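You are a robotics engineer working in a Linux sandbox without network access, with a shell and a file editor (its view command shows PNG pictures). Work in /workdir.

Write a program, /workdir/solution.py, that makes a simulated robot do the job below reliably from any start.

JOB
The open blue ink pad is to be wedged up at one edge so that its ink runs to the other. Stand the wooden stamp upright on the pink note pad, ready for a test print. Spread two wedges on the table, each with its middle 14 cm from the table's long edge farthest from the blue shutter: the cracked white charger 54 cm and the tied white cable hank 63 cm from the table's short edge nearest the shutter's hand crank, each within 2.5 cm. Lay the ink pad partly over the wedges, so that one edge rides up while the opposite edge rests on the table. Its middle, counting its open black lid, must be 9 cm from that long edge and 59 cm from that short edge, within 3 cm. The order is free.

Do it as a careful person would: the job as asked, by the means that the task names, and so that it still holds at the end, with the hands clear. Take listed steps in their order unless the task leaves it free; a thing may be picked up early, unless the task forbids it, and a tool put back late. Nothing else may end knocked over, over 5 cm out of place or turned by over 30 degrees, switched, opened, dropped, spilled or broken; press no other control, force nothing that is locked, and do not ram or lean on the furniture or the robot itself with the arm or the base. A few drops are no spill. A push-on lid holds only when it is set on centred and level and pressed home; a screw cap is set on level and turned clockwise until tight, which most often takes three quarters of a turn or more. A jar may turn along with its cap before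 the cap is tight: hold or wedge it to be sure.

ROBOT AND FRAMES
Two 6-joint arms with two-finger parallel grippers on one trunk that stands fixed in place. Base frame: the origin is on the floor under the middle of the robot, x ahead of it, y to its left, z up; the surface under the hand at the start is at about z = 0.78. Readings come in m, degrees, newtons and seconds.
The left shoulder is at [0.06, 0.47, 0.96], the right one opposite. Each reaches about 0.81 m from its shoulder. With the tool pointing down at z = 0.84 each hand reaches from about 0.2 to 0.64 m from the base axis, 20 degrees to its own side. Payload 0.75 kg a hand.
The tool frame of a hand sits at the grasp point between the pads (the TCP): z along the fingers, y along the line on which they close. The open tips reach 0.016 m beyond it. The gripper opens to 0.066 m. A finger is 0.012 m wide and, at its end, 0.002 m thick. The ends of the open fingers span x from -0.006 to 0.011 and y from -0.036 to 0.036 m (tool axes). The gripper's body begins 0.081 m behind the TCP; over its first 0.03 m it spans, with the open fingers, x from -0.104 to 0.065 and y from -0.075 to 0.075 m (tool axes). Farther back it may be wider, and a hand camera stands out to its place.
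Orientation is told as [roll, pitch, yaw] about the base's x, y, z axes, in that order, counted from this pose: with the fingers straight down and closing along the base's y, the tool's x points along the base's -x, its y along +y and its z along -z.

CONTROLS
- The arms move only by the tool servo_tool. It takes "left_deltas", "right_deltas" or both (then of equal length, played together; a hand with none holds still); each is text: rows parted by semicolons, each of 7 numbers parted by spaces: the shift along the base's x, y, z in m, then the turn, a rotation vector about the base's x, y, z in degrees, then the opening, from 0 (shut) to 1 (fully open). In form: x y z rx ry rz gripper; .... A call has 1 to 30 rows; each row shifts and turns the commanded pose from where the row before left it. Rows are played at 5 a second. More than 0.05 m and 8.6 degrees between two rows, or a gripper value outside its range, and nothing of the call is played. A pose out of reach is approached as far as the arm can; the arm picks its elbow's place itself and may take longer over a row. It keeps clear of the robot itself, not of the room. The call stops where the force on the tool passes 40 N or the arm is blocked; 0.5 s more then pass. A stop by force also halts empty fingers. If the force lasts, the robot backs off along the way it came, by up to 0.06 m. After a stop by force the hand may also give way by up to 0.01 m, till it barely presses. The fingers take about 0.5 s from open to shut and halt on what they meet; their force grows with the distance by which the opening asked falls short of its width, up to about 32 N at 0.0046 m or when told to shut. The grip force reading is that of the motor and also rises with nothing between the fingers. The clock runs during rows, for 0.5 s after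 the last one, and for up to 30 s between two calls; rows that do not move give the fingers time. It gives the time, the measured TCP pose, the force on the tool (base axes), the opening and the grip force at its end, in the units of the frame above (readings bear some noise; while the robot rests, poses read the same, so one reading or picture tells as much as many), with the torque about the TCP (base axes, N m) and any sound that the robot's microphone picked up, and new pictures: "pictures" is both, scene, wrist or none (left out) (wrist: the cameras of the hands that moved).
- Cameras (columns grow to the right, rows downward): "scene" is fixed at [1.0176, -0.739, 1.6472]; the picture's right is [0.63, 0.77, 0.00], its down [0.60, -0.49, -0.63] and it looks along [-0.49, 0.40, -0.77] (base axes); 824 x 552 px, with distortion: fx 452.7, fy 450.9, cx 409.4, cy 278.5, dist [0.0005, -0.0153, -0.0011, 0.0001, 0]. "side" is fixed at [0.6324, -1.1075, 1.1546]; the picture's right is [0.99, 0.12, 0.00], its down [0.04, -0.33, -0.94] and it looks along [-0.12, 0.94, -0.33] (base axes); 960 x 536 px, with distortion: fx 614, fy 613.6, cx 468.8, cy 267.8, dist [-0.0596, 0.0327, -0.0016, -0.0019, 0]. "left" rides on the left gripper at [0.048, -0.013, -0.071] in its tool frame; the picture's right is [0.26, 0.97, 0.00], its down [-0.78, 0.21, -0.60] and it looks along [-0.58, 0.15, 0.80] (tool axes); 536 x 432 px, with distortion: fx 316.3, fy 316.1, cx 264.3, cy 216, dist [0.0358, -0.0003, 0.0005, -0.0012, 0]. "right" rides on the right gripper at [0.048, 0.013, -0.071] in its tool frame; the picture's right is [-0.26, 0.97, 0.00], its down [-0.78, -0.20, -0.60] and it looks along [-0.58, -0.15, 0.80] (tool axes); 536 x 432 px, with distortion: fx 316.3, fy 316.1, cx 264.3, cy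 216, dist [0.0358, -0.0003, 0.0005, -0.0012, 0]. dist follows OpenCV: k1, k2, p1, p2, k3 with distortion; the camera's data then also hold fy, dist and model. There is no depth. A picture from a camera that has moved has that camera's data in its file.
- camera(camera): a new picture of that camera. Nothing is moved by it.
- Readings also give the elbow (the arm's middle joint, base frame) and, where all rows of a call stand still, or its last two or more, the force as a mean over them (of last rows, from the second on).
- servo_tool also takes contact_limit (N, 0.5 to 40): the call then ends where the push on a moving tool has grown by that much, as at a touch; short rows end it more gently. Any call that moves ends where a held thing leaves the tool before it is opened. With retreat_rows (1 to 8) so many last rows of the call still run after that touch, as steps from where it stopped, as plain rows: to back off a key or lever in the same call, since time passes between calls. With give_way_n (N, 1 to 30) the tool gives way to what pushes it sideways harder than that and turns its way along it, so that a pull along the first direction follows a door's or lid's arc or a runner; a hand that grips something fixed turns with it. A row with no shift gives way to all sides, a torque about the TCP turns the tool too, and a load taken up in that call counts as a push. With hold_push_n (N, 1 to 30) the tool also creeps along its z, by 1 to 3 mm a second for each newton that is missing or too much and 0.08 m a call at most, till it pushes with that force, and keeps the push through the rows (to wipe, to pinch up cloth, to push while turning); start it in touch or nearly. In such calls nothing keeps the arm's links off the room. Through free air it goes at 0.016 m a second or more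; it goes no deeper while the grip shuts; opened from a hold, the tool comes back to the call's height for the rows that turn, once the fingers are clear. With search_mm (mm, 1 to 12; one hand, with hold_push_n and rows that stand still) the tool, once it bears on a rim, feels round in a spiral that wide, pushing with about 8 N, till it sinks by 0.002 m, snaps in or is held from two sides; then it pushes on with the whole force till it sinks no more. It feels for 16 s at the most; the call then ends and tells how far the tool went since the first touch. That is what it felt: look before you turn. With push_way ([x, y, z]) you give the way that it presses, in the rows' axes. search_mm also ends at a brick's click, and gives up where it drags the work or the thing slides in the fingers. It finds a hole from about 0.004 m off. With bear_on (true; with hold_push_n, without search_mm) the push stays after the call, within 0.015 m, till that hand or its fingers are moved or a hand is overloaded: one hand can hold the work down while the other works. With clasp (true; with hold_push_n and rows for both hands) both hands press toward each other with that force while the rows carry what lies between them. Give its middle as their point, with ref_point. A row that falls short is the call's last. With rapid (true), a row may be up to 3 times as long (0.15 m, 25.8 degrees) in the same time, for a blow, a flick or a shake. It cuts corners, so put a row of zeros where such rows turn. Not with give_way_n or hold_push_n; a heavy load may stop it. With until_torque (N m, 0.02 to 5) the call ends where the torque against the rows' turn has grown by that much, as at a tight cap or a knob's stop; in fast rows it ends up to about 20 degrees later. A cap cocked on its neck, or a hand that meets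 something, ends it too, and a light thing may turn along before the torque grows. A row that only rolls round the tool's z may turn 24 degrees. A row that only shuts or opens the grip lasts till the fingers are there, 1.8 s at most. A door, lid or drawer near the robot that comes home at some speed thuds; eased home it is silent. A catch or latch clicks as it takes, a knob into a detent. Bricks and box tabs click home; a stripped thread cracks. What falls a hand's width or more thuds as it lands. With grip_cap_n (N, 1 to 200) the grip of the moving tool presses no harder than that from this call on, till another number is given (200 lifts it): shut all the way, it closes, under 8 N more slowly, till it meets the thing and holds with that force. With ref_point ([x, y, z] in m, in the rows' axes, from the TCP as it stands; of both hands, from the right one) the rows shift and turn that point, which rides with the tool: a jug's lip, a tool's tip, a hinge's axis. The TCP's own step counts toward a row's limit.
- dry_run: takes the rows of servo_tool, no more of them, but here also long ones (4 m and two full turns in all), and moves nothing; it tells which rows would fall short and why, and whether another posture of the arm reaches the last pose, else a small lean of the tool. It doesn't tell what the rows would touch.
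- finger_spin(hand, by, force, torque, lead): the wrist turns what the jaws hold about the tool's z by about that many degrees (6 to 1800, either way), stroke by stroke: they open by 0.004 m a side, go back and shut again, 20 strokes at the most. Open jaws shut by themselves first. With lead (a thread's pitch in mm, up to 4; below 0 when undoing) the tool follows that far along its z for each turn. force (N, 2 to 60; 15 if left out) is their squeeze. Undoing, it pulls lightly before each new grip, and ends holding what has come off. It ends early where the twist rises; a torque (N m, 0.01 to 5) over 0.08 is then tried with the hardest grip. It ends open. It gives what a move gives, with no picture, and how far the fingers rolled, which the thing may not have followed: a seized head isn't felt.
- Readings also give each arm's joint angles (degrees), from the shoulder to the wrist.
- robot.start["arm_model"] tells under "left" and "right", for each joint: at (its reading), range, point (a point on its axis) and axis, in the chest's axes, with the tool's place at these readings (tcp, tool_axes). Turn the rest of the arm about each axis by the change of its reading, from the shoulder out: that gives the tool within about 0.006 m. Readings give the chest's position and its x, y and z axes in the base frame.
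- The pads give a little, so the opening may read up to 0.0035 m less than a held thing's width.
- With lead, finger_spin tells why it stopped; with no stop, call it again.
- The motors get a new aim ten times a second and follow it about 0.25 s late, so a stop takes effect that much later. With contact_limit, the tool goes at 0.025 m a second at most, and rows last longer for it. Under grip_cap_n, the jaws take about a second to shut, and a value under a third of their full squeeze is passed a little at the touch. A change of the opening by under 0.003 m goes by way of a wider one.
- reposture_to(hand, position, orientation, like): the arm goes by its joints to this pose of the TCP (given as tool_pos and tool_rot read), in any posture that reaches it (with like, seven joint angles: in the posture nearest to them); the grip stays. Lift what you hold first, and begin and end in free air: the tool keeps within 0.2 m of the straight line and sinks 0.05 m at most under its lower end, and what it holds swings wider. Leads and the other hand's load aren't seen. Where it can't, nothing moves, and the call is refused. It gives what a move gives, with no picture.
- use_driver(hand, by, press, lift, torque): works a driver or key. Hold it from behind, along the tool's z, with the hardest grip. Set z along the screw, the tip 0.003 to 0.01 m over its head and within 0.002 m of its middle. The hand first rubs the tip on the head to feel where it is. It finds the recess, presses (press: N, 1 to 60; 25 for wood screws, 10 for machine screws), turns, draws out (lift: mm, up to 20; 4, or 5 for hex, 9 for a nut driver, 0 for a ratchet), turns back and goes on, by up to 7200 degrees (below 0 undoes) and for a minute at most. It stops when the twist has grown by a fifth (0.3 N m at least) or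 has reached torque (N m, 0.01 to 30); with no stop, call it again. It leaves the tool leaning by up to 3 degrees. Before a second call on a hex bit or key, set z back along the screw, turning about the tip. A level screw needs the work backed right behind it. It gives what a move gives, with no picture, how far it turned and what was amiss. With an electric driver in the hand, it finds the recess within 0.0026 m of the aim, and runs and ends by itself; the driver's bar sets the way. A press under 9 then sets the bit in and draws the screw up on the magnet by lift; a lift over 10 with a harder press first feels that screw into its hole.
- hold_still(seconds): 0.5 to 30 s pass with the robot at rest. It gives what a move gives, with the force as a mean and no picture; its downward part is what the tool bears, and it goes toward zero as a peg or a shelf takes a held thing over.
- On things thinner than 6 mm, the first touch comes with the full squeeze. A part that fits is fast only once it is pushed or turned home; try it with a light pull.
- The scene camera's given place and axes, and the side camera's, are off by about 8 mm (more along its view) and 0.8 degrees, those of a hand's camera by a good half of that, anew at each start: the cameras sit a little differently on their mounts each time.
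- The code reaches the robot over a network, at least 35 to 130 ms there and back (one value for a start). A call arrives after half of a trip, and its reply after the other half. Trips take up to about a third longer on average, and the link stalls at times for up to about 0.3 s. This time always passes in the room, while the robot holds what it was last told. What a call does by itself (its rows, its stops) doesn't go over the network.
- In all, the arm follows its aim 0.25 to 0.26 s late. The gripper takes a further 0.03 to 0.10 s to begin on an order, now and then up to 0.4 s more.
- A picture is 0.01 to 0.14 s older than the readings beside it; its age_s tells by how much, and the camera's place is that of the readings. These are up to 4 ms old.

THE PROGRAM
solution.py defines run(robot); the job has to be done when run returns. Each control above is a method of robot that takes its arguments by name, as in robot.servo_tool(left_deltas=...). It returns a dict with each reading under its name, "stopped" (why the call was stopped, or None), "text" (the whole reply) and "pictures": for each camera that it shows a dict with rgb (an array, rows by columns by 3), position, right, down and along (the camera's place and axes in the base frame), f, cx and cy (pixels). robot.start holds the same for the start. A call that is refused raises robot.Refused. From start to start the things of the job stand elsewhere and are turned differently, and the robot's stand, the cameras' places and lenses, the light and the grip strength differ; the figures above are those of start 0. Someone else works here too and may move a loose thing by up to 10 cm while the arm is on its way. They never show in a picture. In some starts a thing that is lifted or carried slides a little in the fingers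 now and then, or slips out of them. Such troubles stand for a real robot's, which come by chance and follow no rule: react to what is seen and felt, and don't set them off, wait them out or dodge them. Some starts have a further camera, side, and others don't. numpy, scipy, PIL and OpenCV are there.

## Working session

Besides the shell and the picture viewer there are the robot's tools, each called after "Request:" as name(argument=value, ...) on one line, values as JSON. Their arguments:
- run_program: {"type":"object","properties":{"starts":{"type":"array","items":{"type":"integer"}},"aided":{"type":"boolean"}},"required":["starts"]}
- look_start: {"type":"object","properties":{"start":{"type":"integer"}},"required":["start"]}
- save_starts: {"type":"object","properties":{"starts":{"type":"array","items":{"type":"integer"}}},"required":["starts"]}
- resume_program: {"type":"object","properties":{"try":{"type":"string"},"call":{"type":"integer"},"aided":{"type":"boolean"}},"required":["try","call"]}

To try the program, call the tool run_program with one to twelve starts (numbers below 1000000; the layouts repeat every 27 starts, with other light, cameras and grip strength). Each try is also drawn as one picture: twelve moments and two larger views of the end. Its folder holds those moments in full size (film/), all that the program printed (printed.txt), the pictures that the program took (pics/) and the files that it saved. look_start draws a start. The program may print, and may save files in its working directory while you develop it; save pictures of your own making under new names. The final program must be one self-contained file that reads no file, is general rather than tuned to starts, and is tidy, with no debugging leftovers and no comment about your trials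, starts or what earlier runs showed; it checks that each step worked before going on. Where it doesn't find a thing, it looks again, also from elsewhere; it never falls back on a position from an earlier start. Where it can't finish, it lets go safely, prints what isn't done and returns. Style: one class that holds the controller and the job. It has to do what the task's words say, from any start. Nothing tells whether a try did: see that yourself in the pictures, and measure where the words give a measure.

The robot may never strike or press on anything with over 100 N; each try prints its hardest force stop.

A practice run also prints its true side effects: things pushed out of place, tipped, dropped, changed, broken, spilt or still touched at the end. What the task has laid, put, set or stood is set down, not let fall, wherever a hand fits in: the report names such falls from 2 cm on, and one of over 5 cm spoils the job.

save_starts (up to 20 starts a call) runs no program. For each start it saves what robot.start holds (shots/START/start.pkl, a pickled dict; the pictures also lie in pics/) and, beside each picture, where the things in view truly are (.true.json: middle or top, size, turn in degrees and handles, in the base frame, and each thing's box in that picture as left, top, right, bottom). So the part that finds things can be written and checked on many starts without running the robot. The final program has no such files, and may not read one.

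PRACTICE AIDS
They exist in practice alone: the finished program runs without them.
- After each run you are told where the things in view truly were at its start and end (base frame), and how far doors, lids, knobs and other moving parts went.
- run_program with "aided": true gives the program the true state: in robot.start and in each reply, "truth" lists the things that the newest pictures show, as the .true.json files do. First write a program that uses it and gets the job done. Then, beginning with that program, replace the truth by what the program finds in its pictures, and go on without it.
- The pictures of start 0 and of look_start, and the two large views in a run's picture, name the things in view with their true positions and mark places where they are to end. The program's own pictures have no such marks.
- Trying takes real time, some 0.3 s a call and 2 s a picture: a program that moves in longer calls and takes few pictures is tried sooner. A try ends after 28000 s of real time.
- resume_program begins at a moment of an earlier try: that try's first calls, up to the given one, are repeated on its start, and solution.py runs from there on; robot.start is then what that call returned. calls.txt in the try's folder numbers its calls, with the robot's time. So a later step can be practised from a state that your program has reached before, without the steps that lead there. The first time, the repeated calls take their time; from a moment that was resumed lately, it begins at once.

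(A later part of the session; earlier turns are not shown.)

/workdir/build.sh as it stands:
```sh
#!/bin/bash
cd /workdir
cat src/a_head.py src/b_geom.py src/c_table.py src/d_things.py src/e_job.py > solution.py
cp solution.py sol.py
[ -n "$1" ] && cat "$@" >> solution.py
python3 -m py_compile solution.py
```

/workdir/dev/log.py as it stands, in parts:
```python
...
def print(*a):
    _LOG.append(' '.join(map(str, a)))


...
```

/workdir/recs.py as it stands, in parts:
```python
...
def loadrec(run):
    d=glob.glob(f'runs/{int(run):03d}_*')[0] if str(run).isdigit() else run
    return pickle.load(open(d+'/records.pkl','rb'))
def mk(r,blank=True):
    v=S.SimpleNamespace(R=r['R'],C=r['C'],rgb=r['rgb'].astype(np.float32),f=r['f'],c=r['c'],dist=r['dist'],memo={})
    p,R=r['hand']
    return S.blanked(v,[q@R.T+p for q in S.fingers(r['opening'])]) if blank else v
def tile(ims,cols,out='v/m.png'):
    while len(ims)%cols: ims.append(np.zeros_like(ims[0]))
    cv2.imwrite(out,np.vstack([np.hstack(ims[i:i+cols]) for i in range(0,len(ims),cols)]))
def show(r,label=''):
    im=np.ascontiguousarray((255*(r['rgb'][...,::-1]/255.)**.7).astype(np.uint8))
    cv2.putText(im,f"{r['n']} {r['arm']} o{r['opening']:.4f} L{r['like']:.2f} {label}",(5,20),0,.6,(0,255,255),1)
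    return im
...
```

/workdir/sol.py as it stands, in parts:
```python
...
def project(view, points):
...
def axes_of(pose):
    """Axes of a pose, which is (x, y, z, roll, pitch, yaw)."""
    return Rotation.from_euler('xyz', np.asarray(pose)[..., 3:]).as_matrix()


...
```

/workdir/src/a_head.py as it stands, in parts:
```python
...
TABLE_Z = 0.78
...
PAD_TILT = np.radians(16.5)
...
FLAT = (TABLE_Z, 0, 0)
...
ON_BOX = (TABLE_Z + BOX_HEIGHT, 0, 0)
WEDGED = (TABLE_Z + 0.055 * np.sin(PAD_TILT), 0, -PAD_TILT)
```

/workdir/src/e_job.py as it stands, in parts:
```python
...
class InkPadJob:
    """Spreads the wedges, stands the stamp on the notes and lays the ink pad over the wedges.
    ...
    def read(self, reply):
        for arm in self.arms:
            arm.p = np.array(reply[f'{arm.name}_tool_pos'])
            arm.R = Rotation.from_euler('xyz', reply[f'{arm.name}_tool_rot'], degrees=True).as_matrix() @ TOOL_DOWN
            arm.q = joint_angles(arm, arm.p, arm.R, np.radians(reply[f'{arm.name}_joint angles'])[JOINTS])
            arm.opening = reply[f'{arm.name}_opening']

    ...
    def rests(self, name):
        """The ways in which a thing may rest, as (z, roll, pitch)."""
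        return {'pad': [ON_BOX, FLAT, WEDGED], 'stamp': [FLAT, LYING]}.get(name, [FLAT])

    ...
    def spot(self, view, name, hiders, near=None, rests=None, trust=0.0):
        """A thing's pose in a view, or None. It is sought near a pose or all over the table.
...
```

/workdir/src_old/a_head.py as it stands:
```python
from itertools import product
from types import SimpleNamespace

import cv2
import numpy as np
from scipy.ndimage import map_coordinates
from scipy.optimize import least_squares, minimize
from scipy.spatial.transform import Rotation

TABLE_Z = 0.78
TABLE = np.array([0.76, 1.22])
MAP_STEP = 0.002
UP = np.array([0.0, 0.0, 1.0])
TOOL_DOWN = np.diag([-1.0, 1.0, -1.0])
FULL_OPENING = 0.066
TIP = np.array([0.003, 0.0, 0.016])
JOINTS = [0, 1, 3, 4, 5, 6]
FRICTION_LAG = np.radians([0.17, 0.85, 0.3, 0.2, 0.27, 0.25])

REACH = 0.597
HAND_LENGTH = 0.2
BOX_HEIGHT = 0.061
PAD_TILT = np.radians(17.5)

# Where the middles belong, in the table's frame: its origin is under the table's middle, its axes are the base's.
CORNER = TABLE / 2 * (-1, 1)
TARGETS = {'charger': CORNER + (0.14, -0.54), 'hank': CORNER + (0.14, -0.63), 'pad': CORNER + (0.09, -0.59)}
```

```bash
cd /workdir && cut -c1-230 runs/024_start13/log.txt | head -120
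```

```text
plan {'pad': (0.22, 0), 'charger': (0.5, 0.5)}
[4 7s] survey pad -181 242 69 r0 p0 y0 | err -1 -1 -0 y0 tilt0; notes -258 -254 5 r0 p0 y-119 | err -1 -4 -0 y90 tilt0; stamp -31 -316 39 r0 p0 y-86 | err -0 1 -0 y178 tilt0; charger -122 -91 13 r0 p0 y22 | err -0 -1 -0 y-1 tilt0;
[8 25s]   spot hand charger 0.90/0.90 -123 -91 13 r-0 p0 y23 | err -1 -1 -0 y-0 tilt0 loc 0.96
[8 25s] pick charger right skew 0 lean 21 roll -7 [ 47.  47.  70. -22.  51.  31.]
[10 30s]   spot hand charger 0.53/0.56 -123 -91 13 r-0 p0 y25 | err -1 -1 -0 y2 tilt0 loc 0.91
[12 36s]   descend empty x1 from [-14.  -1.  30.] err [-1. -2.  0.] [ 0.1  0.1 -0.2] F [-15.1, -15.3, 2.4]
[14 39s]   held 0.0466
DROPPED charger 0.5 [-201.   15.  793.] tilt 0 yaw 134.0
Looking again, because forced drop.
[18 44s]   let go from 0.0659 F None
[20 52s]     move right [-401. -322. 1020.] err [ 3.  3. 20.] [ 0.3 -1.8  0.7] q [ 44. -25. 118.  -4.  85.  16.] want [ 43. -24. 122.  -3.  83.  15.] F [10.7, 8.1, 4.6] o 0.0659
[21 52s]   spot scene charger 0.88/0.88 -200 7 13 r0 p0 y43 | err -1 -1 -0 y-1 tilt0 
[23 63s]   spot hand charger -0.26/-0.26 None loc 0.95
[26 74s]   spot hand charger 0.86/0.86 -201 6 13 r0 p0 y44 | err -2 -2 -0 y0 tilt0 loc 0.91
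[26 74s] survey pad -181 242 69 r0 p0 y0 | err -1 -1 -0 y0 tilt0; stamp -31 -316 39 r0 p0 y-86 | err -0 1 -0 y178 tilt0; charger -201 6 13 r0 p0 y44 | err -2 -2 -0 y0 tilt0; hank -20 -38 8 r0 p0 y176 | err 0 -1 -0 y176 tilt0 undon
[30 85s]   spot hand charger 0.87/0.87 -201 5 13 r0 p0 y44 | err -2 -3 -0 y-0 tilt0 loc 0.92
[30 85s] pick charger left skew 0 lean 7 roll 7 [ 52.  56.  50.   1.  68. -81.]
[32 93s]   spot hand charger 0.75/0.76 -204 4 13 r0 p0 y44 | err -5 -4 -0 y-0 tilt0 loc 0.89
[36 100s]   descend empty x2 from [-4.  3. 33.] err [-2.  1. -1.] [ 0.5  0.1 -0.6] F [-17.1, 23.5, 1.6]
[38 103s]   held 0.0461
  [39] STOP stopped in row 23 (left hand): the held thing left the tool; the commanded pose is now the measured one
Looking again, because the left arm stopped: stopped in row 23 (left hand): the held thing left the tool; the commanded pose is now the measured one.
[39 108s]   let go from 0.0000 F [-1.0, 2.4, 0.2]
[44 118s]   spot hand charger 0.84/0.84 -238 66 13 r0 p0 y142 | err -2 -2 -0 y-1 tilt0 loc 0.94
[46 123s] survey pad -181 242 69 r0 p0 y0 | err -1 -1 -0 y0 tilt0; stamp -31 -316 39 r0 p0 y-86 | err -0 1 -0 y178 tilt0; hank -20 -38 8 r0 p0 y176 | err 0 -1 -0 y176 tilt0 undone ['hank', 'stamp', 'pad']
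[48 133s]   spot hand notes 1.00/1.00 -257 -253 5 r0 p0 y-119 | err -0 -3 -0 y90 tilt0 loc 0.92
[50 138s]   spot hand stamp 0.88/0.95 -32 -319 39 r0 p0 y-83 | err -1 -2 -0 y-179 tilt0 loc 0.94
[50 138s] pick stamp right skew 0 lean 7 roll 0 [17. 46. 62. -4. 66.  9.]
[52 143s]   spot hand stamp 0.80/0.91 -32 -319 39 r0 p0 y-83 | err -1 -2 -0 y-179 tilt0 loc -0.54
[56 152s]   descend empty x1 from [-4. -2. 34.] err [2. 1. 2.] [ 0.4 -0.6 -0.4] F [7.0, 2.4, 5.1]
[58 155s]   held 0.0263
FOOLED [28. 61.]
[60 159s]   spot hand notes 0.04/0.53 -228 -189 5 r0 p0 y-120 | err 29 61 -0 y89 tilt0 loc 0.80
[60 159s] put stamp -229 -192 49 r0 p0 y-29 
[63 164s]   descend stamp x1 from [-2. -1. 14.] err [ 2. -0.  1.] [0.3 0.  0.4] F [2.8, 2.5, 6.4]
[64 165s]   let go from 0.0263 F [-3.3, -1.0, -2.0]
[69 173s]   spot hand stamp 0.95/0.95 -231 -193 49 r0 p0 y-29 | err -4 -3 10 y180 tilt0 loc 0.96
[71 178s]   spot scene notes 0.59/0.59 -257 -253 5 r-0 p0 y154 | err -0 -3 -0 y3 tilt0 
[73 188s]   spot hand notes 0.77/0.91 -257 -252 5 r0 p0 y-119 | err -0 -2 -0 y90 tilt0 loc 0.95
[73 188s] survey pad -181 242 69 r0 p0 y0 | err -1 -1 -0 y0 tilt0; stamp -231 -193 49 r0 p0 y-29 | err -4 -3 10 y180 tilt0; hank -20 -38 8 r0 p0 y176 | err 0 -1 -0 y176 tilt0 undone ['hank', 'stamp', 'pad']
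[75 193s]   spot hand notes 0.95/0.98 -257 -252 5 r0 p0 y-119 | err -0 -2 -0 y90 tilt0 loc 0.91
[77 198s]   spot hand stamp 0.99/0.99 -229 -192 39 r0 p0 y151 | err -2 -2 -0 y0 tilt0 loc 0.96
[77 198s] pick stamp right skew 0 lean 0 roll 0 [40. 28. 95. -3. 58.  6.]
[79 204s]   spot hand stamp 1.00/1.00 -228 -192 39 r0 p0 y152 | err -1 -2 -0 y1 tilt0 loc 0.92
[83 212s]   descend empty x1 from [-1.  0. 34.] err [3. 0. 0.] [-0.  -0.6 -0.6] F [3.8, 3.2, 5.9]
[85 215s]   held 0.0266
[87 218s]   spot hand notes 0.34/0.74 -256 -252 5 r0 p0 y-122 | err 1 -2 -0 y87 tilt0 loc 0.90
[87 218s] put stamp -257 -252 49 r0 p0 y151 
[90 223s]   descend stamp x1 from [ 0. -1. 14.] err [2. 1. 4.] [ 0.1  0.1 -0.8] F [4.7, 2.4, 11.2]
[91 224s]   let go from 0.0257 F [-2.1, 0.7, 0.3]
[96 232s]   spot hand stamp 0.96/0.96 -256 -247 49 r0 p0 y149 | err -0 -1 -0 y1 tilt0 loc 0.95
[98 236s] survey pad -181 242 69 r0 p0 y0 | err -1 -1 -0 y0 tilt0; hank -20 -38 8 r0 p0 y176 | err 0 -1 -0 y176 tilt0 undone ['hank', 'pad']
[102 252s]   spot hand hank 0.68/0.68 -19 -39 8 r0 p0 y180 | err 1 -2 -0 y180 tilt0 loc 0.94
[102 252s] pick hank right skew 29 lean 39 roll 0 [ 41.  60.  50. -18.  33.  21.]
[104 259s]   spot hand hank 0.62/0.62 -20 -39 8 r0 p0 y179 | err -0 -2 -0 y179 tilt0 loc 0.75
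[108 267s]   descend empty x1 from [-18. -11.  27.] err [-0. -2. -2.] [ 0.1 -0.1 -0.3] F [-23.7, -20.5, 4.7]
[110 270s]     move right [-26. -44. 820.] err [ -2.  -2. -14.] [-0.4  1.   0.1] q [ 41.  59.  50. -17.  35.  20.] want [ 41.  58.  50. -17.  35.  20.] F [6.0, 7.3, -8.4] o 0.0200
[110 270s]   held 0.0200
[111 274s]     move right [-256.  -22.  818.] err [ 6.  0. 14.] [-1.2 -2.2 -0.1] q [ 68.  40.  85. -55.  48.  93.] want [ 68.  40.  86. -54.  45.  94.] F [9.1, 18.4, -9.0] o 0.0200
[112 275s] put hank -249 -21 8 r0 p0 y-174 
[116 280s]   descend hank x1 from [ 1. -1. 14.] err [ 0. -0.  3.] [ 0.5 -0.1  0.1] F [1.0, 2.5, 6.1]
[117 281s]   let go from 0.0200 F [-1.1, -4.4, -0.8]
[122 292s]   spot hand hank 0.80/0.80 -244 -21 8 r0 p0 y2 | err 0 -1 -0 y-0 tilt0 loc 0.91
[124 298s] survey pad -181 242 69 r0 p0 y0 | err -1 -1 -0 y0 tilt0 undone ['pad']
[126 309s]   spot hand charger 0.57/0.79 -237 66 13 r0 p0 y144 | err -1 -2 -0 y1 tilt0 loc 0.88
[126 309s]   spot hand hank 0.61/0.61 -243 -23 8 r0 p0 y2 | err 1 -3 -0 y0 tilt0 loc 0.88
[128 315s]   spot hand pad 0.98/0.99 -182 243 69 r0 p0 y1 | err -2 -0 -0 y1 tilt0 loc 0.96
[128 315s] pick pad left skew 0 lean 0 roll 0 [ 25.  33.  81.   2.  66. -62.]
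[130 322s]   spot hand pad 0.52/0.79 -181 242 69 r0 p0 y0 | err -1 -1 -0 y0 tilt0 loc 0.93
[133 329s]   descend empty x1 from [ 0.  0. 26.] err [ 0. -0.  3.] [-0.1 -0.2  0.4] F [5.7, -2.9, 10.5]
[136 333s]   held 0.0023
DROPPED pad 0.22 [-203.  177.  847.] tilt 27 yaw 10.0
Looking again, because forced drop.
[139 336s]   let go from 0.0300 F None
[142 344s]     move left [-401.  336. 1020.] err [ 3. -0. 17.] [ 1.5 -1.5 -0.2] q [ 39. -27. 121.   0.  86.  17.] want [ 37. -27. 124.   2.  83.  15.] F [7.3, -8.2, 4.0] o 0.0451
[144 346s]   spot scene pad -0.41/-0.41 None 
[146 355s]   spot hand pad 0.62/0.73 -150 124 -1 r12 p-4 y19 | err 35 -21 -53 y-5 tilt31 loc 0.96
[146 355s] survey pad -150 124 -1 r12 p-4 y19 | err 35 -21 -53 y-5 tilt31 undone ['pad']
[148 362s]   spot hand charger 0.60/0.79 -238 64 13 r0 p0 y142 | err -1 -2 -0 y1 tilt0 loc 0.88
[148 362s]   spot hand hank 0.64/0.64 -245 -22 8 r0 p0 y2 | err -1 -2 -0 y0 tilt0 loc 0.88
[150 367s]   spot hand pad 0.58/0.69 -175 153 33 r16 p-6 y22 | err 10 8 -19 y-2 tilt31 loc 0.93
[150 367s] pick pad left skew 0 lean 17 roll -6 [ 48.  40.  77.  -9.  76. 168.]
[152 377s]   spot hand pad 0.40/0.72 -179 160 33 r16 p-6 y28 | err 6 15 -19 y4 tilt31 loc 0.91
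  [157] STOP stopped in row 8 (left hand): the force on the tool passed its limit at 40 N (the readings are from after the stop); the commanded pose is now the measured one
Looking again, because the left arm stopped: stopped in row 8 (left hand): the force on the tool passed its limit at 40 N (the readings are from after the stop); the commanded pose is now the measured one.
[157 386s]   let go from 0.0359 F [-5.1, 3.1, 2.1]
[161 397s]     move left [-401.  336. 1020.] err [ 4. -2. 15.] [0.7 2.7 0.2] q [ 36. -25. 120.   3.  88.  14.] want [ 37. -27. 124.   2.  83.  15.] F [9.4, -7.6, 4.1] o 0.0508
[163 399s]   spot scene pad -0.52/-0.52 None 
[165 409s]   spot hand pad 0.75/0.78 -143 120 3 r20 p4 y4 | err 9 -11 -39 y-2 tilt29 loc 0.94
[165 409s] survey pad -143 120 3 r20 p4 y4 | err 9 -11 -39 y-2 tilt29 undone ['pad']
[167 415s]   spot hand charger 0.58/0.79 -239 63 13 r0 p0 y141 | err -1 -1 -0 y2 tilt0 loc 0.88
[167 415s]   spot hand hank 0.67/0.67 -244 -22 8 r0 p0 y3 | err 0 -2 -0 y1 tilt0 loc 0.88
[169 420s]   spot hand pad 0.81/0.83 -146 126 3 r20 p4 y4 | err 6 -5 -39 y-2 tilt29 loc 0.92
[169 420s] pick pad left skew 0 lean 20 roll 4 [ 45.  52.  59.  -8.  86. 144.]
[170 428s]     move left [-193.  103.  862.] err [ -4.   1. -18.] [ 3.7  2.2 -0. ] q [ 47.  62.  32.  -8. 107. 143.] want [ 47.  57.  38.  -7. 102. 143.] F [21.8, -23.8, -0.4] o 0.0661
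[171 429s]   spot hand pad 0.56/0.73 -164 179 3 r20 p4 y7 | err -12 48 -39 y1 tilt29 loc 0.86
Looking again, because the pad has moved.
[171 429s]   let go from 0.0661 F [19.9, -22.3, -0.2]
[172 432s]     move left [-191.   85.  889.] err [-14.  14.  16.] [-1.  -0.6 -0.1] q [ 48.  60.  25.  -8. 115. 142.] want [ 48.  58.  31.  -8. 112. 143.] F [-7.5, 9.1, -7.2] o 0.0661
[174 438s]   spot scene pad -0.48/-0.48 None 
[176 449s]   spot hand pad 0.54/0.60 -144 105 -12 r4 p19 y-4 | err 8 -26 -54 y-10 tilt29 loc 0.95
[176 449s] survey pad -144 105 -12 r4 p19 y-4 | err 8 -26 -54 y-10 tilt29; charger -239 63 13 r0 p0 y141 | err -1 -1 -0 y2 tilt0 undone ['charger', 'pad']
[180 463s]   spot hand charger 0.68/0.80 -239 64 13 r0 p0 y139 | err -1 -0 -0 y0 tilt0 loc 0.91
[180 463s] pick charger left skew 0 lean 10 roll 7 [ 54.  41.  76.  -7.  57. -69.]
[182 474s]   spot hand charger 0.50/0.58 -238 62 13 r0 p0 y140 | err 0 -2 -0 y1 tilt0 loc 0.87
[184 479s]   descend empty x1 from [-6. -1. 34.] err [ 1.  2. -1.] [-0.  -0.   0.3] F [3.1, -4.9, 5.2]
  [186] STOP stopped in row 5 (left hand): the held thing left the tool; the commanded pose is now the measured one
Looking again, because the left arm stopped: stopped in row 5 (left hand): the held thing left the tool; the commanded pose is now the measured one.
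[186 483s]   let go from 0.0001 F [2.2, -2.7, 0.6]
[191 494s]   spot hand charger 0.66/0.79 -233 57 13 r-0 p0 y140 | err -2 -1 -0 y-1 tilt0 loc 0.92
[193 499s]   spot scene pad -0.26/-0.26 None 
[195 511s]   spot hand pad 0.77/0.82 -142 127 -10 r9 p15 y0 | err 9 -4 -52 y-5 tilt29 loc 0.90
[195 511s] survey pad -142 127 -10 r9 p15 y0 | err 9 -4 -52 y-5 tilt29 undone ['pad']
[197 517s]   spot hand charger 0.54/0.76 -232 57 13 r-0 p0 y142 | err -1 -1 -0 y1 tilt0 loc 0.88
[197 517s]   spot hand hank 0.67/0.67 -244 -22 8 r0 p0 y2 | err 0 -2 -0 y0 tilt0 loc 0.88
[199 522s]   spot hand pad 0.80/0.81 -145 126 -5 r12 p7 y3 | err 6 -5 -47 y-2 tilt29 loc 0.93
[199 522s] pick pad left skew 0 lean 14 roll 7 [ 42.  49.  66.  -1.  78. 138.]
[201 532s]   spot hand pad 0.06/0.44 -142 130 -5 r12 p7 y2 | err 9 -1 -47 y-3 tilt29 loc 0.92
[203 536s]     move left [-192.  144.  817.] err [ 5. -9. 27.] [-2.2 -1.7 -0.3] q [ 42.  45.  62.  -1.  82. 136.] want [ 42.  47.  64.  -2.  81. 137.] F [7.7, -9.7, 13.0] o 0.0356
  [204] STOP stopped in row 3 (left hand): the force on the tool passed its limit at 40 N (the readings are from after the stop); the commanded pose is now the measured one
```

```bash
cd /workdir && grep -H "left the tool" runs/0{15,16,17,18,19,2}*/log.txt | grep STOP | cut -c1-110; cat recs.py; cat t28.py; grep -H DROPPED runs/02*/log.txt
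```

```text
runs/017_start22/log.txt:  [41] STOP stopped in row 2 (right hand): the held thing left the tool; the commande
runs/019_start18/log.txt:  [126] STOP stopped in row 7 (right hand): the held thing left the tool; the command
runs/019_start18/log.txt:  [144] STOP stopped in row 2 (right hand): the held thing left the tool; the command
runs/020_start18/log.txt:  [15] STOP stopped in row 10 (right hand): the held thing left the tool; the command
runs/020_start18/log.txt:  [34] STOP stopped in row 11 (right hand): the held thing left the tool; the command
runs/023_start1/log.txt:  [137] STOP stopped in row 5 (left hand): the held thing left the tool; the commanded
runs/024_start12/log.txt:  [51] STOP stopped in row 8 (left hand): the held thing left the tool; the commanded
runs/024_start13/log.txt:  [39] STOP stopped in row 23 (left hand): the held thing left the tool; the commande
runs/024_start13/log.txt:  [186] STOP stopped in row 5 (left hand): the held thing left the tool; the commande
runs/024_start3/log.txt:  [164] STOP stopped in row 8 (left hand): the held thing left the tool; the commanded
import pickle,sys,glob,numpy as np,cv2
import sol as S
def loadrec(run):
    d=glob.glob(f'runs/{int(run):03d}_*')[0] if str(run).isdigit() else run
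    return pickle.load(open(d+'/records.pkl','rb'))
def mk(r,blank=True):
    v=S.SimpleNamespace(R=r['R'],C=r['C'],rgb=r['rgb'].astype(np.float32),f=r['f'],c=r['c'],dist=r['dist'],memo={})
    p,R=r['hand']
    return S.blanked(v,[q@R.T+p for q in S.fingers(r['opening'])]) if blank else v
def tile(ims,cols,out='v/m.png'):
    while len(ims)%cols: ims.append(np.zeros_like(ims[0]))
    cv2.imwrite(out,np.vstack([np.hstack(ims[i:i+cols]) for i in range(0,len(ims),cols)]))
def show(r,label=''):
    im=np.ascontiguousarray((255*(r['rgb'][...,::-1]/255.)**.7).astype(np.uint8))
    cv2.putText(im,f"{r['n']} {r['arm']} o{r['opening']:.4f} L{r['like']:.2f} {label}",(5,20),0,.6,(0,255,255),1)
    return im
if __name__=='__main__':
    D=loadrec(sys.argv[1]); a,b=int(sys.argv[2]),int(sys.argv[3])
    ims=[show(r) for r in D['records'] if a<=r['n']<=b]
    tile(ims,min(len(ims),int(sys.argv[4]) if len(sys.argv)>4 else 3))
import recs,glob,os,numpy as np,sol as S,cv2
from crops import true_pose,crop
rows=[];ims=[]
for run in sorted(glob.glob('runs/01[5-9]_*')+glob.glob('runs/02*_*')):
    if not os.path.exists(run+'/records.pkl'): continue
    for r in recs.loadrec(run)['records']:
        if r['load'] or 'cracked wall charger' not in r['truth'] or r['like']<=0 or 'charger' not in r['poses']: continue
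        p=true_pose(r,'charger')
        if np.linalg.norm(p[:3]-r['C'])>.3: continue
        v=recs.mk(r); v=S.blanked(v,[b for o in ('pad','stamp','hank','box','stack') if o in r['poses'] for b in S.bodies(o,r['poses'][o])])
        if S.likeness(v,'charger',p[None])[0]<.35: continue
        f,e=S.refine(v,'charger',p,hidden=S.UNSEEN); g=S.read_print(v,e)
        if g is e: continue
        fits=[S.refine(v,'charger',S.twisted('charger',e,k*np.pi/2),hidden=S.UNSEEN)[0] for k in (1,2,3)]
        k=int(np.round((g[5]-e[5])/(np.pi/2)))%4
        rows.append((k,f,*fits))
        if k: print(run,r['n'],k,np.round([f,*fits],2),round(np.linalg.norm(p[:3]-r['C']),3)); ims.append(crop(r,'charger',half=.05,size=260))
rows=np.array(rows); print(len(rows),'fit gain of wrong turns: pct',np.percentile(rows[:,2:]-rows[:,1:2],[1,10,50,90,99,100],axis=0).round(2).T)
recs.tile(ims,5,'/tmp/m.png')
runs/021_start1/log.txt:DROPPED stamp 0.5 [-166. -267.  824.] tilt 12 yaw 78.0
runs/021_start1/log.txt:DROPPED pad 0.6 [-332.   28.  795.] tilt 8 yaw 5.0
runs/021_start2/log.txt:DROPPED stamp 0.7 [-212. -293.  796.] tilt 89 yaw -67.0
runs/021_start2/log.txt:DROPPED pad 0.45 [-288.   57.  804.] tilt 18 yaw 8.0
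runs/021_start4/log.txt:DROPPED stamp 0.4 [-190. -338.  819.] tilt 0 yaw 179.0
runs/021_start4/log.txt:DROPPED pad 0.15 [-182.  254.  849.] tilt 0 yaw 3.0
runs/021_start7/log.txt:DROPPED stamp 0.5 [-158. -235.  796.] tilt 89 yaw -39.0
runs/021_start8/log.txt:DROPPED stamp 0.9 [-313. -293.  806.] tilt 89 yaw 98.0
runs/021_start8/log.txt:DROPPED pad 0.8 [-280.   68.  806.] tilt 15 yaw 2.0
runs/023_start1/log.txt:DROPPED stamp 0.5 [-133. -298.  819.] tilt 0 yaw 66.0
runs/023_start1/log.txt:DROPPED pad 0.6 [-314.   44.  801.] tilt 14 yaw 10.0
runs/023_start2/log.txt:DROPPED stamp 0.7 [-216. -282.  796.] tilt 89 yaw -68.0
runs/023_start2/log.txt:DROPPED pad 0.45 [-265.   25.  804.] tilt 13 yaw -5.0
runs/023_start7/log.txt:DROPPED stamp 0.5 [-143. -292.  796.] tilt 89 yaw -89.0
runs/023_start7/log.txt:DROPPED pad 0.6 [-317.  128.  802.] tilt 16 yaw 7.0
runs/023_start8/log.txt:DROPPED stamp 0.9 [-316. -291.  806.] tilt 89 yaw 99.0
runs/023_start8/log.txt:DROPPED pad 0.8 [-293.   60.  805.] tilt 12 yaw -13.0
runs/024_start10/log.txt:DROPPED charger 0.5 [-69. -36. 793.] tilt 0 yaw 60.0
runs/024_start10/log.txt:DROPPED pad 0.22 [-164.  155.  849.] tilt 0 yaw 1.0
runs/024_start12/log.txt:DROPPED charger 0.9 [-184.   84.  793.] tilt 0 yaw 57.0
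runs/024_start12/log.txt:DROPPED pad 0.37 [-283.   35.  804.] tilt 18 yaw 6.0
runs/024_start13/log.txt:DROPPED charger 0.5 [-201.   15.  793.] tilt 0 yaw 134.0
runs/024_start13/log.txt:DROPPED pad 0.22 [-203.  177.  847.] tilt 27 yaw 10.0
runs/024_start14/log.txt:DROPPED charger 0.9 [-188.   45.  793.] tilt 0 yaw 7.0
runs/024_start14/log.txt:DROPPED pad 0.37 [-182.  111.  841.] tilt 24 yaw -5.0
runs/024_start19/log.txt:DROPPED hank 0.9 [-227.  -80.  788.] tilt 180 yaw 103.0
runs/024_start19/log.txt:DROPPED pad 0.3 [-195.  135.  842.] tilt 30 yaw -4.0
runs/024_start3/log.txt:DROPPED charger 0.9 [-160.   66.  793.] tilt 0 yaw -9.0
runs/024_start3/log.txt:DROPPED pad 0.37 [-229.  217.  823.] tilt 30 yaw -1.0
```

```bash
cd /workdir && for f in runs/017_start22 runs/019_start18 runs/020_start18 runs/023_start1 runs/024_start12 runs/024_start3; do echo == $f; grep -B4 -A4 "STOP.*left the tool" $f/log.txt | grep -v "^Looking" | cut -c1-170; done; cat crops.py
```

```text
== runs/017_start22
[32 87s]   spot hand hank 0.81/0.81 -116 -77 8 r0 p0 y-179 | err 1 -1 -0 y-179 tilt0 loc 0.92
[32 87s] pick hank right skew 0 lean 10 roll 7 [48. 56. 49. -2. 66. 53.]
[34 93s]   spot hand hank 0.77/0.79 -116 -76 8 r0 p0 y179 | err 1 -0 -0 y179 tilt0 loc 0.88
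[40 104s]   held 0.0185
  [41] STOP stopped in row 2 (right hand): the held thing left the tool; the commanded pose is now the measured one
[41 105s]   let go from 0.0000 F [2.0, 0.1, 3.5]
[44 114s]     move right [-354. -378. 1020.] err [ 2.  3. 20.] [ 1.7 -0.2 -0.2] q [ 41. -26. 119.  -1.  86.  21.] want [ 42. -25. 123.  -2.  84.  21.] F [8.3, 8.7, 2.9] o
[46 116s] survey pad -262 199 69 r0 p0 y1 | err -1 -1 -0 y1 tilt0; stamp -105 -275 39 r0 p0 y53 | err -1 -1 -0 y-1 tilt0; hank -116 -76 8 r0 p0 y179 | err 2 2 -0 y176 til
== runs/019_start18
[117 274s]   spot hand pad 0.30/0.72 -295 18 23 r0 p-15 y6 | err -2 -3 1 y1 tilt15 loc 0.89
[122 283s]   descend empty x1 from [-6. -2. 21.] err [1. 0. 3.] [ 0.  -0.4 -0.2] F [-12.3, -17.2, 6.4]
[125 286s]     move right [-246.   49.  848.] err [ -1.  -4. -15.] [-1.8  0.4 -0. ] q [ 58.  45.  65. -10.  63. -33.] want [ 58.  44.  65. -10.  63. -33.] F [-1.2, -1.3, 
[125 286s]   held 0.0021
  [126] STOP stopped in row 7 (right hand): the held thing left the tool; the commanded pose is now the measured one
[126 289s]   let go from 0.0000 F [-15.3, -20.6, -3.4]
[131 298s]   spot hand charger 0.52/0.77 -234 74 13 r0 p0 y-171 | err -2 -1 -0 y-1 tilt0 loc 0.91
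[131 298s]   spot hand hank 0.10/0.64 -251 -38 8 r0 p0 y-160 | err -9 -25 -0 y-166 tilt0 loc 0.91
--
[133 302s] pick pad right skew 0 lean 15 roll -15 [ 58.  46.  65.  -9.  61. -36.]
[135 308s]   spot hand pad 0.30/0.72 -293 17 22 r0 p-15 y8 | err -2 -2 1 y-1 tilt14 loc 0.88
[140 317s]   descend empty x1 from [-6. -2. 22.] err [-1. -1.  3.] [ 0.1 -0.4 -0.6] F [-7.4, -9.7, 8.9]
[143 321s]   held 0.0034
  [144] STOP stopped in row 2 (right hand): the held thing left the tool; the commanded pose is now the measured one
cpu 77 s, robot 322 s, calls 144
SCORE charger 12,7 z13 t0 y-170 | hank 1,8 z8 t0 y4 | stamp 2,-2 z49 t0 y-118 | pad -4,-4 z19 t10 y8
== runs/020_start18
[10 32s]   spot hand charger 0.90/0.91 20 -103 13 r0 p0 y126 | err -2 -1 -0 y-2 tilt0 loc 0.85
[12 37s]   descend empty x1 from [-13. -11.  29.] err [ 2. -0. -2.] [-0.6 -0.3 -0. ] F [-28.1, -14.1, 1.5]
[14 40s]     move right [  23. -114.  829.] err [ -3.  -2. -14.] [-0.4  1.1  0. ] q [ 25.  60.  42.  10.  55. -15.] want [ 25.  59.  41.   9.  55. -14.] F [-2.5, -0.3, -8
[14 40s]   held 0.0512
  [15] STOP stopped in row 10 (right hand): the held thing left the tool; the commanded pose is now the measured one
[15 43s]   let go from 0.0000 F [-18.4, -12.0, -0.6]
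[18 52s]     move right [-407. -277. 1020.] err [ 3.  3. 23.] [-0.6 -2.2  0.5] q [ 40. -27. 119.   2.  87.  13.] want [ 38. -27. 123.   4.  84.  12.] F [10.6, 7.4, 4.7] o
[20 53s]   spot scene charger 0.92/0.92 -36 -67 13 r0 p0 y142 | err -0 -0 -0 y1 tilt0 
--
[26 75s] pick charger right skew 0 lean 16 roll 15 [32. 57. 48.  2. 58. 73.]
[28 82s]   spot hand charger 0.77/0.79 -37 -68 13 r0 p0 y140 | err -1 -1 -0 y-1 tilt0 loc 0.85
[31 88s]   descend empty x1 from [-9. -5. 33.] err [1. 1. 1.] [-0.2 -0.4 -0.3] F [-24.9, -16.2, 2.4]
[33 91s]   held 0.0479
  [34] STOP stopped in row 11 (right hand): the held thing left the tool; the commanded pose is now the measured one
[34 94s]   let go from 0.0003 F [-13.1, -15.2, -1.3]
[37 103s]     move right [-407. -277. 1020.] err [ 2. -1. 20.] [ 1.7 -0.   0. ] q [ 37. -27. 120.   5.  87.  11.] want [ 39. -27. 123.   4.  84.  13.] F [8.9, 8.9, 3.4] o
[39 104s]   spot scene charger 0.92/0.92 -94 -22 13 r0 p0 y148 | err -1 -1 -0 y1 tilt0 
== runs/023_start1
[128 329s]   spot hand pad 0.97/0.98 -181 239 69 r0 p0 y0 | err -1 1 -0 y0 tilt0 loc 0.95
[128 329s] pick pad left skew 0 lean 0 roll 0 [ 23.  44.  60.   3.  77. -68.]
[130 336s]   spot hand pad 0.51/0.78 -179 238 69 r0 p0 y-1 | err 1 0 -0 y-1 tilt0 loc 0.90
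[134 343s]   descend empty x1 from [-0.  0. 22.] err [ 1. -2.  3.] [-0.1 -0.3 -0.1] F [11.6, -3.3, 12.7]
  [137] STOP stopped in row 5 (left hand): the held thing left the tool; the commanded pose is now the measured one
[137 348s]   let go from 0.0000 F [8.6, -3.2, 2.1]
[140 356s]     move left [-453.  318. 1020.] err [ 4. -2. 20.] [ 1.7 -1.4  0.4] q [ 41. -24. 118.   1.  88.  16.] want [ 40. -25. 122.   3.  84.  14.] F [8.8, -5.7, 3.8] 
[142 357s] survey pad -179 238 69 r0 p0 y-1 | err -3 1 -0 y0 tilt0 undone ['pad']
== runs/024_start12
[44 133s] pick charger left skew 0 lean 20 roll 0 [40. 53. 56.  4. 87.  3.]
[46 139s]   spot hand charger 0.86/0.90 -187 88 13 r0 p0 y-32 | err 0 -3 -0 y1 tilt0 loc 0.81
[48 144s]   descend empty x1 from [ 9. -6. 32.] err [-0.  0. -3.] [ 0.1  0.3 -0.2] F [22.6, -16.3, -3.0]
[50 147s]   held 0.0450
  [51] STOP stopped in row 8 (left hand): the held thing left the tool; the commanded pose is now the measured one
[51 151s]   let go from 0.0000 F [-20.9, 17.6, -4.3]
[53 154s]     move left [-177.   78.  965.] err [-11.   9.  -6.] [0.3 0.8 0.3] q [ 40.  51.  30.   5. 117.   4.] want [ 40.  50.  31.   4. 116.   3.] F [-22.4, 18.8, -6.8
[56 160s]   spot hand charger 0.57/0.66 -178 83 13 r0 p0 y-37 | err -1 -2 -0 y-0 tilt0 loc 0.96
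== runs/024_start3
[156 378s] pick hank left skew 0 lean 7 roll 0 [  57.   33.   95.   -6.   52. -102.]
[158 387s]   spot hand hank 0.66/0.70 -256 -3 8 r0 p0 y-161 | err -1 0 -0 y-179 tilt0 loc 0.74
[161 394s]   descend empty x1 from [-3. -1. 36.] err [-1.  2. -1.] [ 0.4  0.1 -0.1] F [-2.0, 3.2, 4.5]
[163 398s]   held 0.0175
  [164] STOP stopped in row 8 (left hand): the held thing left the tool; the commanded pose is now the measured one
[164 402s]   let go from 0.0000 F [1.7, -2.6, 0.1]
[169 412s]   spot hand hank 0.75/0.77 -259 -2 8 r0 p0 y39 | err 0 -1 -0 y1 tilt0 loc 0.89
[171 417s] survey pad -181 325 69 r0 p0 y0 | err -1 0 -0 y0 tilt0; stamp -299 -103 49 r0 p0 y-135 | err 1 -2 -0 y0 tilt0; hank -259 -2 8 r0 p0 y39 | err 0 -1 -0 y1 tilt0 
import recs, numpy as np, sol as S, cv2, sys
NAMES={'pad':('ink pad',0),'notes':('sticky notes',0),'stamp':('rubber stamp',0),'charger':('cracked wall charger',-90),'hank':('tied cable hank',90)}
def true_pose(r,name):
    t=r['truth'][NAMES[name][0]]; c=np.r_[r['truth']['packing table']['top'][:2],0]
    return np.r_[np.r_[t['centre'][:2],t['foot_top_z'][0]]-c,0,0,np.radians(t['yaw']+NAMES[name][1])]
def crop(r,name,pose=None,half=0.06,size=380,pts=None):
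    v=recs.mk(r); pose=true_pose(r,name) if pose is None else pose
    c=S.project(v,pose[:3]+(0,0,.012)); d=np.linalg.norm(pose[:3]-v.C); h=half/d*316
    M=np.array([[size/2/h,0,size/2-c[0]*size/2/h],[0,size/2/h,size/2-c[1]*size/2/h]])
    im=cv2.warpAffine(np.ascontiguousarray((255*(r['rgb'][...,::-1]/255.)**.7).astype(np.uint8)),M,(size,size),flags=cv2.INTER_CUBIC)
    if pts is not None:
        for q in S.project(v,pts@S.axes_of(pose).T+pose[:3]):
            cv2.circle(im,tuple(int(x) for x in M@np.r_[q,1]),1,(0,0,255),-1)
    cv2.putText(im,f"{r['n']}",(5,20),0,.6,(0,255,255),1)
    return im
if __name__=='__main__':
    ims=[]
    for s,ns in ((1,(8,10,25,75)),(7,(8,24,78)),(10,(59,75,81,94,113)),(5,(8,21,70))):
        D=recs.loadrec(f'runs/015_start{s}')
        for r in D['records']:
            if r['n'] in ns: ims.append(crop(r,'charger',pts=np.r_[S.MODELS['charger'].looks[-1][2],S.rim(0.052,0.046,0.026,-0.009)]))
    recs.tile(ims,5)
```

```bash
cd /workdir && ./build.sh && cat > t29.py <<'EOF'
import recs,glob,os,sys,numpy as np,sol as S,cv2,pickle
from multiprocessing import Pool
def cases():
    out=[]
    for run in sorted(glob.glob('runs/019_*')+glob.glob('runs/02*_*')):
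        if not os.path.exists(run+'/records.pkl'): continue
        for r in recs.loadrec(run)['records']:
            t=r['truth'].get('ink pad')
            if r['load'] or not t or r['like']<=0 or r['opening']<.06: continue
            c=np.array(t['centre'])-np.r_[r['truth']['packing table']['top'][:2],0]
            v=recs.mk(r,False); px=S.project(v,c)
            if not(120<px[0]<416 and 90<px[1]<300) or not .17<np.linalg.norm(c-r['C'])<.36: continue
            out.append((run,r,c,t))
    return out
def one(a):
    run,r,c,t=a
    J=S.InkPadJob.__new__(S.InkPadJob); J.poses={k:v for k,v in r['poses'].items() if k!='pad'}
    p=J.spot(recs.mk(r),'pad',J.poses,c)
    if p is None: return run,r['n'],t['tilt'],None
    mid=p[:3]+S.axes_of(p)@(0,0,.008)
    return run,r['n'],t['tilt'],np.r_[1000*(mid-c),np.degrees(np.arccos(S.axes_of(p)[2,2]))-t['tilt'],(np.degrees(p[5])-t['yaw']+180)%360-180,np.degrees(p[3:5])]
if __name__=='__main__':
    C=cases()
    with Pool(os.cpu_count()) as P: R=P.map(one,C)
    for lo,hi in((0,3),(3,20),(20,90)):
        E=[e for _,_,t,e in R if lo<=t<hi]; F=np.array([e for e in E if e is not None])
        print(lo,hi,len(E),'none',len(E)-len(F),'med',np.median(abs(F),0)[:5].round(1),'p90',np.percentile(abs(F),90,axis=0)[:5].round(1))
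    for run,n,t,e in R:
        if e is None or abs(e[:3]).max()>6 or abs(e[3])>4 or abs(e[4])>5 or (t>20 and len(sys.argv)>1): print(run[5:],n,'tilt',t,None if e is None else e.round(0))
EOF
nproc; time python3 t29.py 1
```

```text
2
0 3 50 none 1 med [1.5 0.9 0.  0.  0.4] p90 [ 6.1 46.1 78.9  0.   1. ]
3 20 102 none 17 med [0.9 0.9 0.8 0.6 0.6] p90 [2.9 3.9 5.  2.5 1.6]
20 90 14 none 0 med [ 5.9  4.1 38.3 12.2  2.2] p90 [26.9 10.8 52.4 17.9  9.5]
019_start5 80 tilt 0 [  5. -50. -79.   0.  -1.   0.   0.]
019_start5 110 tilt 15 [  7. -11. -21.   5.   1.  -7. -19.]
019_start5 138 tilt 14 None
020_start1 89 tilt 0 [  8. -42. -77.   0.  -1.   0.   0.]
020_start1 125 tilt 14 None
020_start18 120 tilt 0 [  5. -61. -95.   0.   0.   0.   0.]
020_start18 194 tilt 15 None
020_start5 80 tilt 0 [  3. -30. -45.  11.  -1. -10.   3.]
020_start5 115 tilt 14 None
021_start1 134 tilt 0 [  8. -36. -65.   8.  -2.  -7.   4.]
021_start1 161 tilt 8 [  7. -13. -25.   2.  -6. -10.   0.]
021_start1 180 tilt 9 None
021_start1 200 tilt 6 [  4. -10. -20.   2.  -3.  -7.  -3.]
021_start1 220 tilt 0 None
021_start8 80 tilt 0 [  5. -45. -79.   0.   0.   0.   0.]
021_start8 124 tilt 15 None
021_start8 185 tilt 0 [ -0. -15. -24.   8.   1.  -8.  -2.]
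023_start1 130 tilt 0 [  8. -43. -79.   0.  -1.   0.   0.]
023_start1 148 tilt 0 [  7. -46. -78.   0.  -1.   0.   0.]
023_start1 172 tilt 14 None
023_start2 134 tilt 13 None
023_start2 225 tilt 16 None
023_start2 227 tilt 16 [  3.   2. -12.   3.   1.  -7.  18.]
023_start2 231 tilt 16 None
023_start2 253 tilt 15 None
023_start2 257 tilt 15 [  5.   5. -22.  -2.   4. -12.   4.]
023_start2 259 tilt 15 None
023_start2 337 tilt 16 None
023_start7 104 tilt 0 [  5. -40. -61.   0.   0.   0.   0.]
023_start7 128 tilt 16 [  3. -15. -26.  -6. -12. -10.  -2.]
023_start8 108 tilt 0 [  7. -56. -96.   0.  -1.   0.   0.]
023_start8 146 tilt 12 None
024_start10 132 tilt 0 [  5. -45. -79.   0.  -1.   0.   0.]
024_start10 173 tilt 15 [  5.  20. -18.   1.  -1.   8. -13.]
024_start10 181 tilt 15 [  1. -20.   5.   1.   1.  -4. -15.]
024_start12 134 tilt 0 [  2. -49. -80.   0.  -1.   0.   0.]
024_start12 150 tilt 18 None
024_start12 160 tilt 18 None
024_start13 130 tilt 0 [  6. -49. -80.   0.  -0.   0.   0.]
024_start13 146 tilt 31 [ 16. -10. -24. -17.  -5.  13.  -4.]
024_start13 165 tilt 29 [  8. -11. -38.  -8.  -2.  20.   4.]
024_start13 169 tilt 29 [-1.  0. -0. -0. -0. 29.  0.]
024_start13 176 tilt 29 [-1. -1.  0. -0. -0. 29. -0.]
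024_start13 180 tilt 29 [ 28. -10. -39. -18. -15.   8.  -7.]
024_start13 191 tilt 29 [ 30.  -8. -55. -15. -12.  11.  10.]
024_start13 195 tilt 29 [  8.  -3. -41. -13.  -3.  14.   9.]
024_start13 199 tilt 29 [  6.  -5. -47. -15.  -2.  12.   7.]
024_start13 211 tilt 25 [  5.  -3. -39. -11.  -3.   9.  11.]
024_start14 105 tilt 0 [  5. -36. -61.   0.  -0.   0.   0.]
024_start14 122 tilt 24 [ 26. -23. -55.  -7.  -2.  15.   9.]
024_start14 124 tilt 24 [-1.  1. -1. -0. -0. 24.  2.]
024_start14 144 tilt 17 None
024_start14 146 tilt 17 [  6. -73.  -0.   0. 180.   0. -17.]
024_start14 148 tilt 17 [ -6. -15. -25.  -8.   3.  -5.   7.]
024_start19 118 tilt 0 [  6. -34. -55.   4.  -1.  -3.   2.]
024_start3 246 tilt 30 [  5.   5. -43. -21.  -2.   8.   3.]
024_start3 258 tilt 26 [  5.  -2. -37. -14.  -2.  10.   8.]
024_start3 262 tilt 26 [  3.   1. -30. -12.  -1.  12.   8.]
real	1m56.195s
user	3m37.696s
sys	0m1.288s
```

```bash
cd /workdir && cp -r src src_v24 && python3 - <<'EOF'
import re
p='src/a_head.py'; s=open(p).read()
s=s.replace("""PAD_TILT), 0, -PAD_TILT)
""","""PAD_TILT), 0, -PAD_TILT)
LEANING = [(TABLE_Z + 0.032, 0.46, 0), (TABLE_Z + 0.032, -0.46, 0), (TABLE_Z + 0.022, 0, 0.41), (TABLE_Z + 0.03, 0, -0.58)]
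""")
open(p,'w').write(s)
p='src/e_job.py'; s=open(p).read()
s=s.replace("[ON_BOX, FLAT, WEDGED]","[ON_BOX, FLAT, WEDGED, *LEANING]")
open(p,'w').write(s)
EOF
sed -i 's/or not .17<np.linalg.norm(c-r\[.C.\])<.36: continue/or not .17<np.linalg.norm(c-r["C"])<.36 or r["hand"][0][2]-c[2]<.085: continue/' t29.py; ./build.sh; time python3 t29.py 1
```

```text
0 3 32 none 0 med [1.3 0.6 0.  0.  0.3] p90 [1.7 1.2 0.  0.  0.7]
3 20 99 none 16 med [0.9 0.8 0.8 0.6 0.5] p90 [2.6 2.3 3.8 2.2 1.2]
20 90 9 none 0 med [1.3 1.1 0.5 0.6 0.4] p90 [17.5 12.7 47.   8.8  5.4]
019_start5 110 tilt 15 [  7. -11. -21.   5.   1.  -7. -19.]
019_start5 138 tilt 14 None
020_start1 125 tilt 14 None
020_start18 194 tilt 15 None
020_start5 115 tilt 14 None
021_start1 161 tilt 8 [  7. -13. -25.   2.  -6. -10.   0.]
021_start1 180 tilt 9 None
021_start1 200 tilt 6 [  4. -10. -20.   2.  -3.  -7.  -3.]
021_start8 124 tilt 15 None
023_start1 172 tilt 14 None
023_start2 134 tilt 13 None
023_start2 225 tilt 16 None
023_start2 227 tilt 16 [  3.   2. -12.   3.   1.  -7.  18.]
023_start2 231 tilt 16 None
023_start2 253 tilt 15 None
023_start2 257 tilt 15 [  5.   5. -22.  -2.   4. -12.   4.]
023_start2 259 tilt 15 None
023_start2 337 tilt 16 None
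023_start7 128 tilt 16 [  3. -15. -26.  -6. -12. -10.  -2.]
023_start8 146 tilt 12 None
024_start10 173 tilt 15 [  5.  20. -18.   1.  -1.   8. -13.]
024_start12 150 tilt 18 None
024_start12 160 tilt 18 None
024_start13 146 tilt 31 [ 16. -10. -24. -17.  -5.  13.  -4.]
024_start13 165 tilt 29 [-1. -1. -0. -0. -0. 29.  0.]
024_start13 180 tilt 29 [  6.  -1. -45.   1.  -9.  10.  28.]
024_start13 191 tilt 29 [ 10.  -1. -22.  -4.  -1.  24.   6.]
024_start14 122 tilt 24 [ 26. -23. -55.  -7.  -2.  15.   9.]
024_start14 124 tilt 24 [-1.  1. -1.  0. -0. 24.  2.]
024_start3 246 tilt 30 [-1.  1.  0.  0. -0. 30. -0.]
024_start3 258 tilt 26 [-0.  1. -0. -1.  0. 25.  0.]
024_start3 262 tilt 26 [-1.  1.  0. -0.  0. 26. -0.]
real	3m35.511s
user	6m48.324s
sys	0m1.343s
```

```bash
cd /workdir && cat > t30.py <<'EOF'
import recs,sys,numpy as np,sol as S
ims=[]
for a in sys.argv[1:]:
    run,n=a.split(':')
    r=[r for r in recs.loadrec('runs/'+run)['records'] if r['n']==int(n)][0]
    ims.append(recs.show(r,run))
recs.tile(ims,3,'v/m.png')
EOF
python3 t30.py 020_start1:125 021_start8:124 024_start12:150 024_start13:146 024_start13:180 024_start14:122
```

```text
(no output)
```

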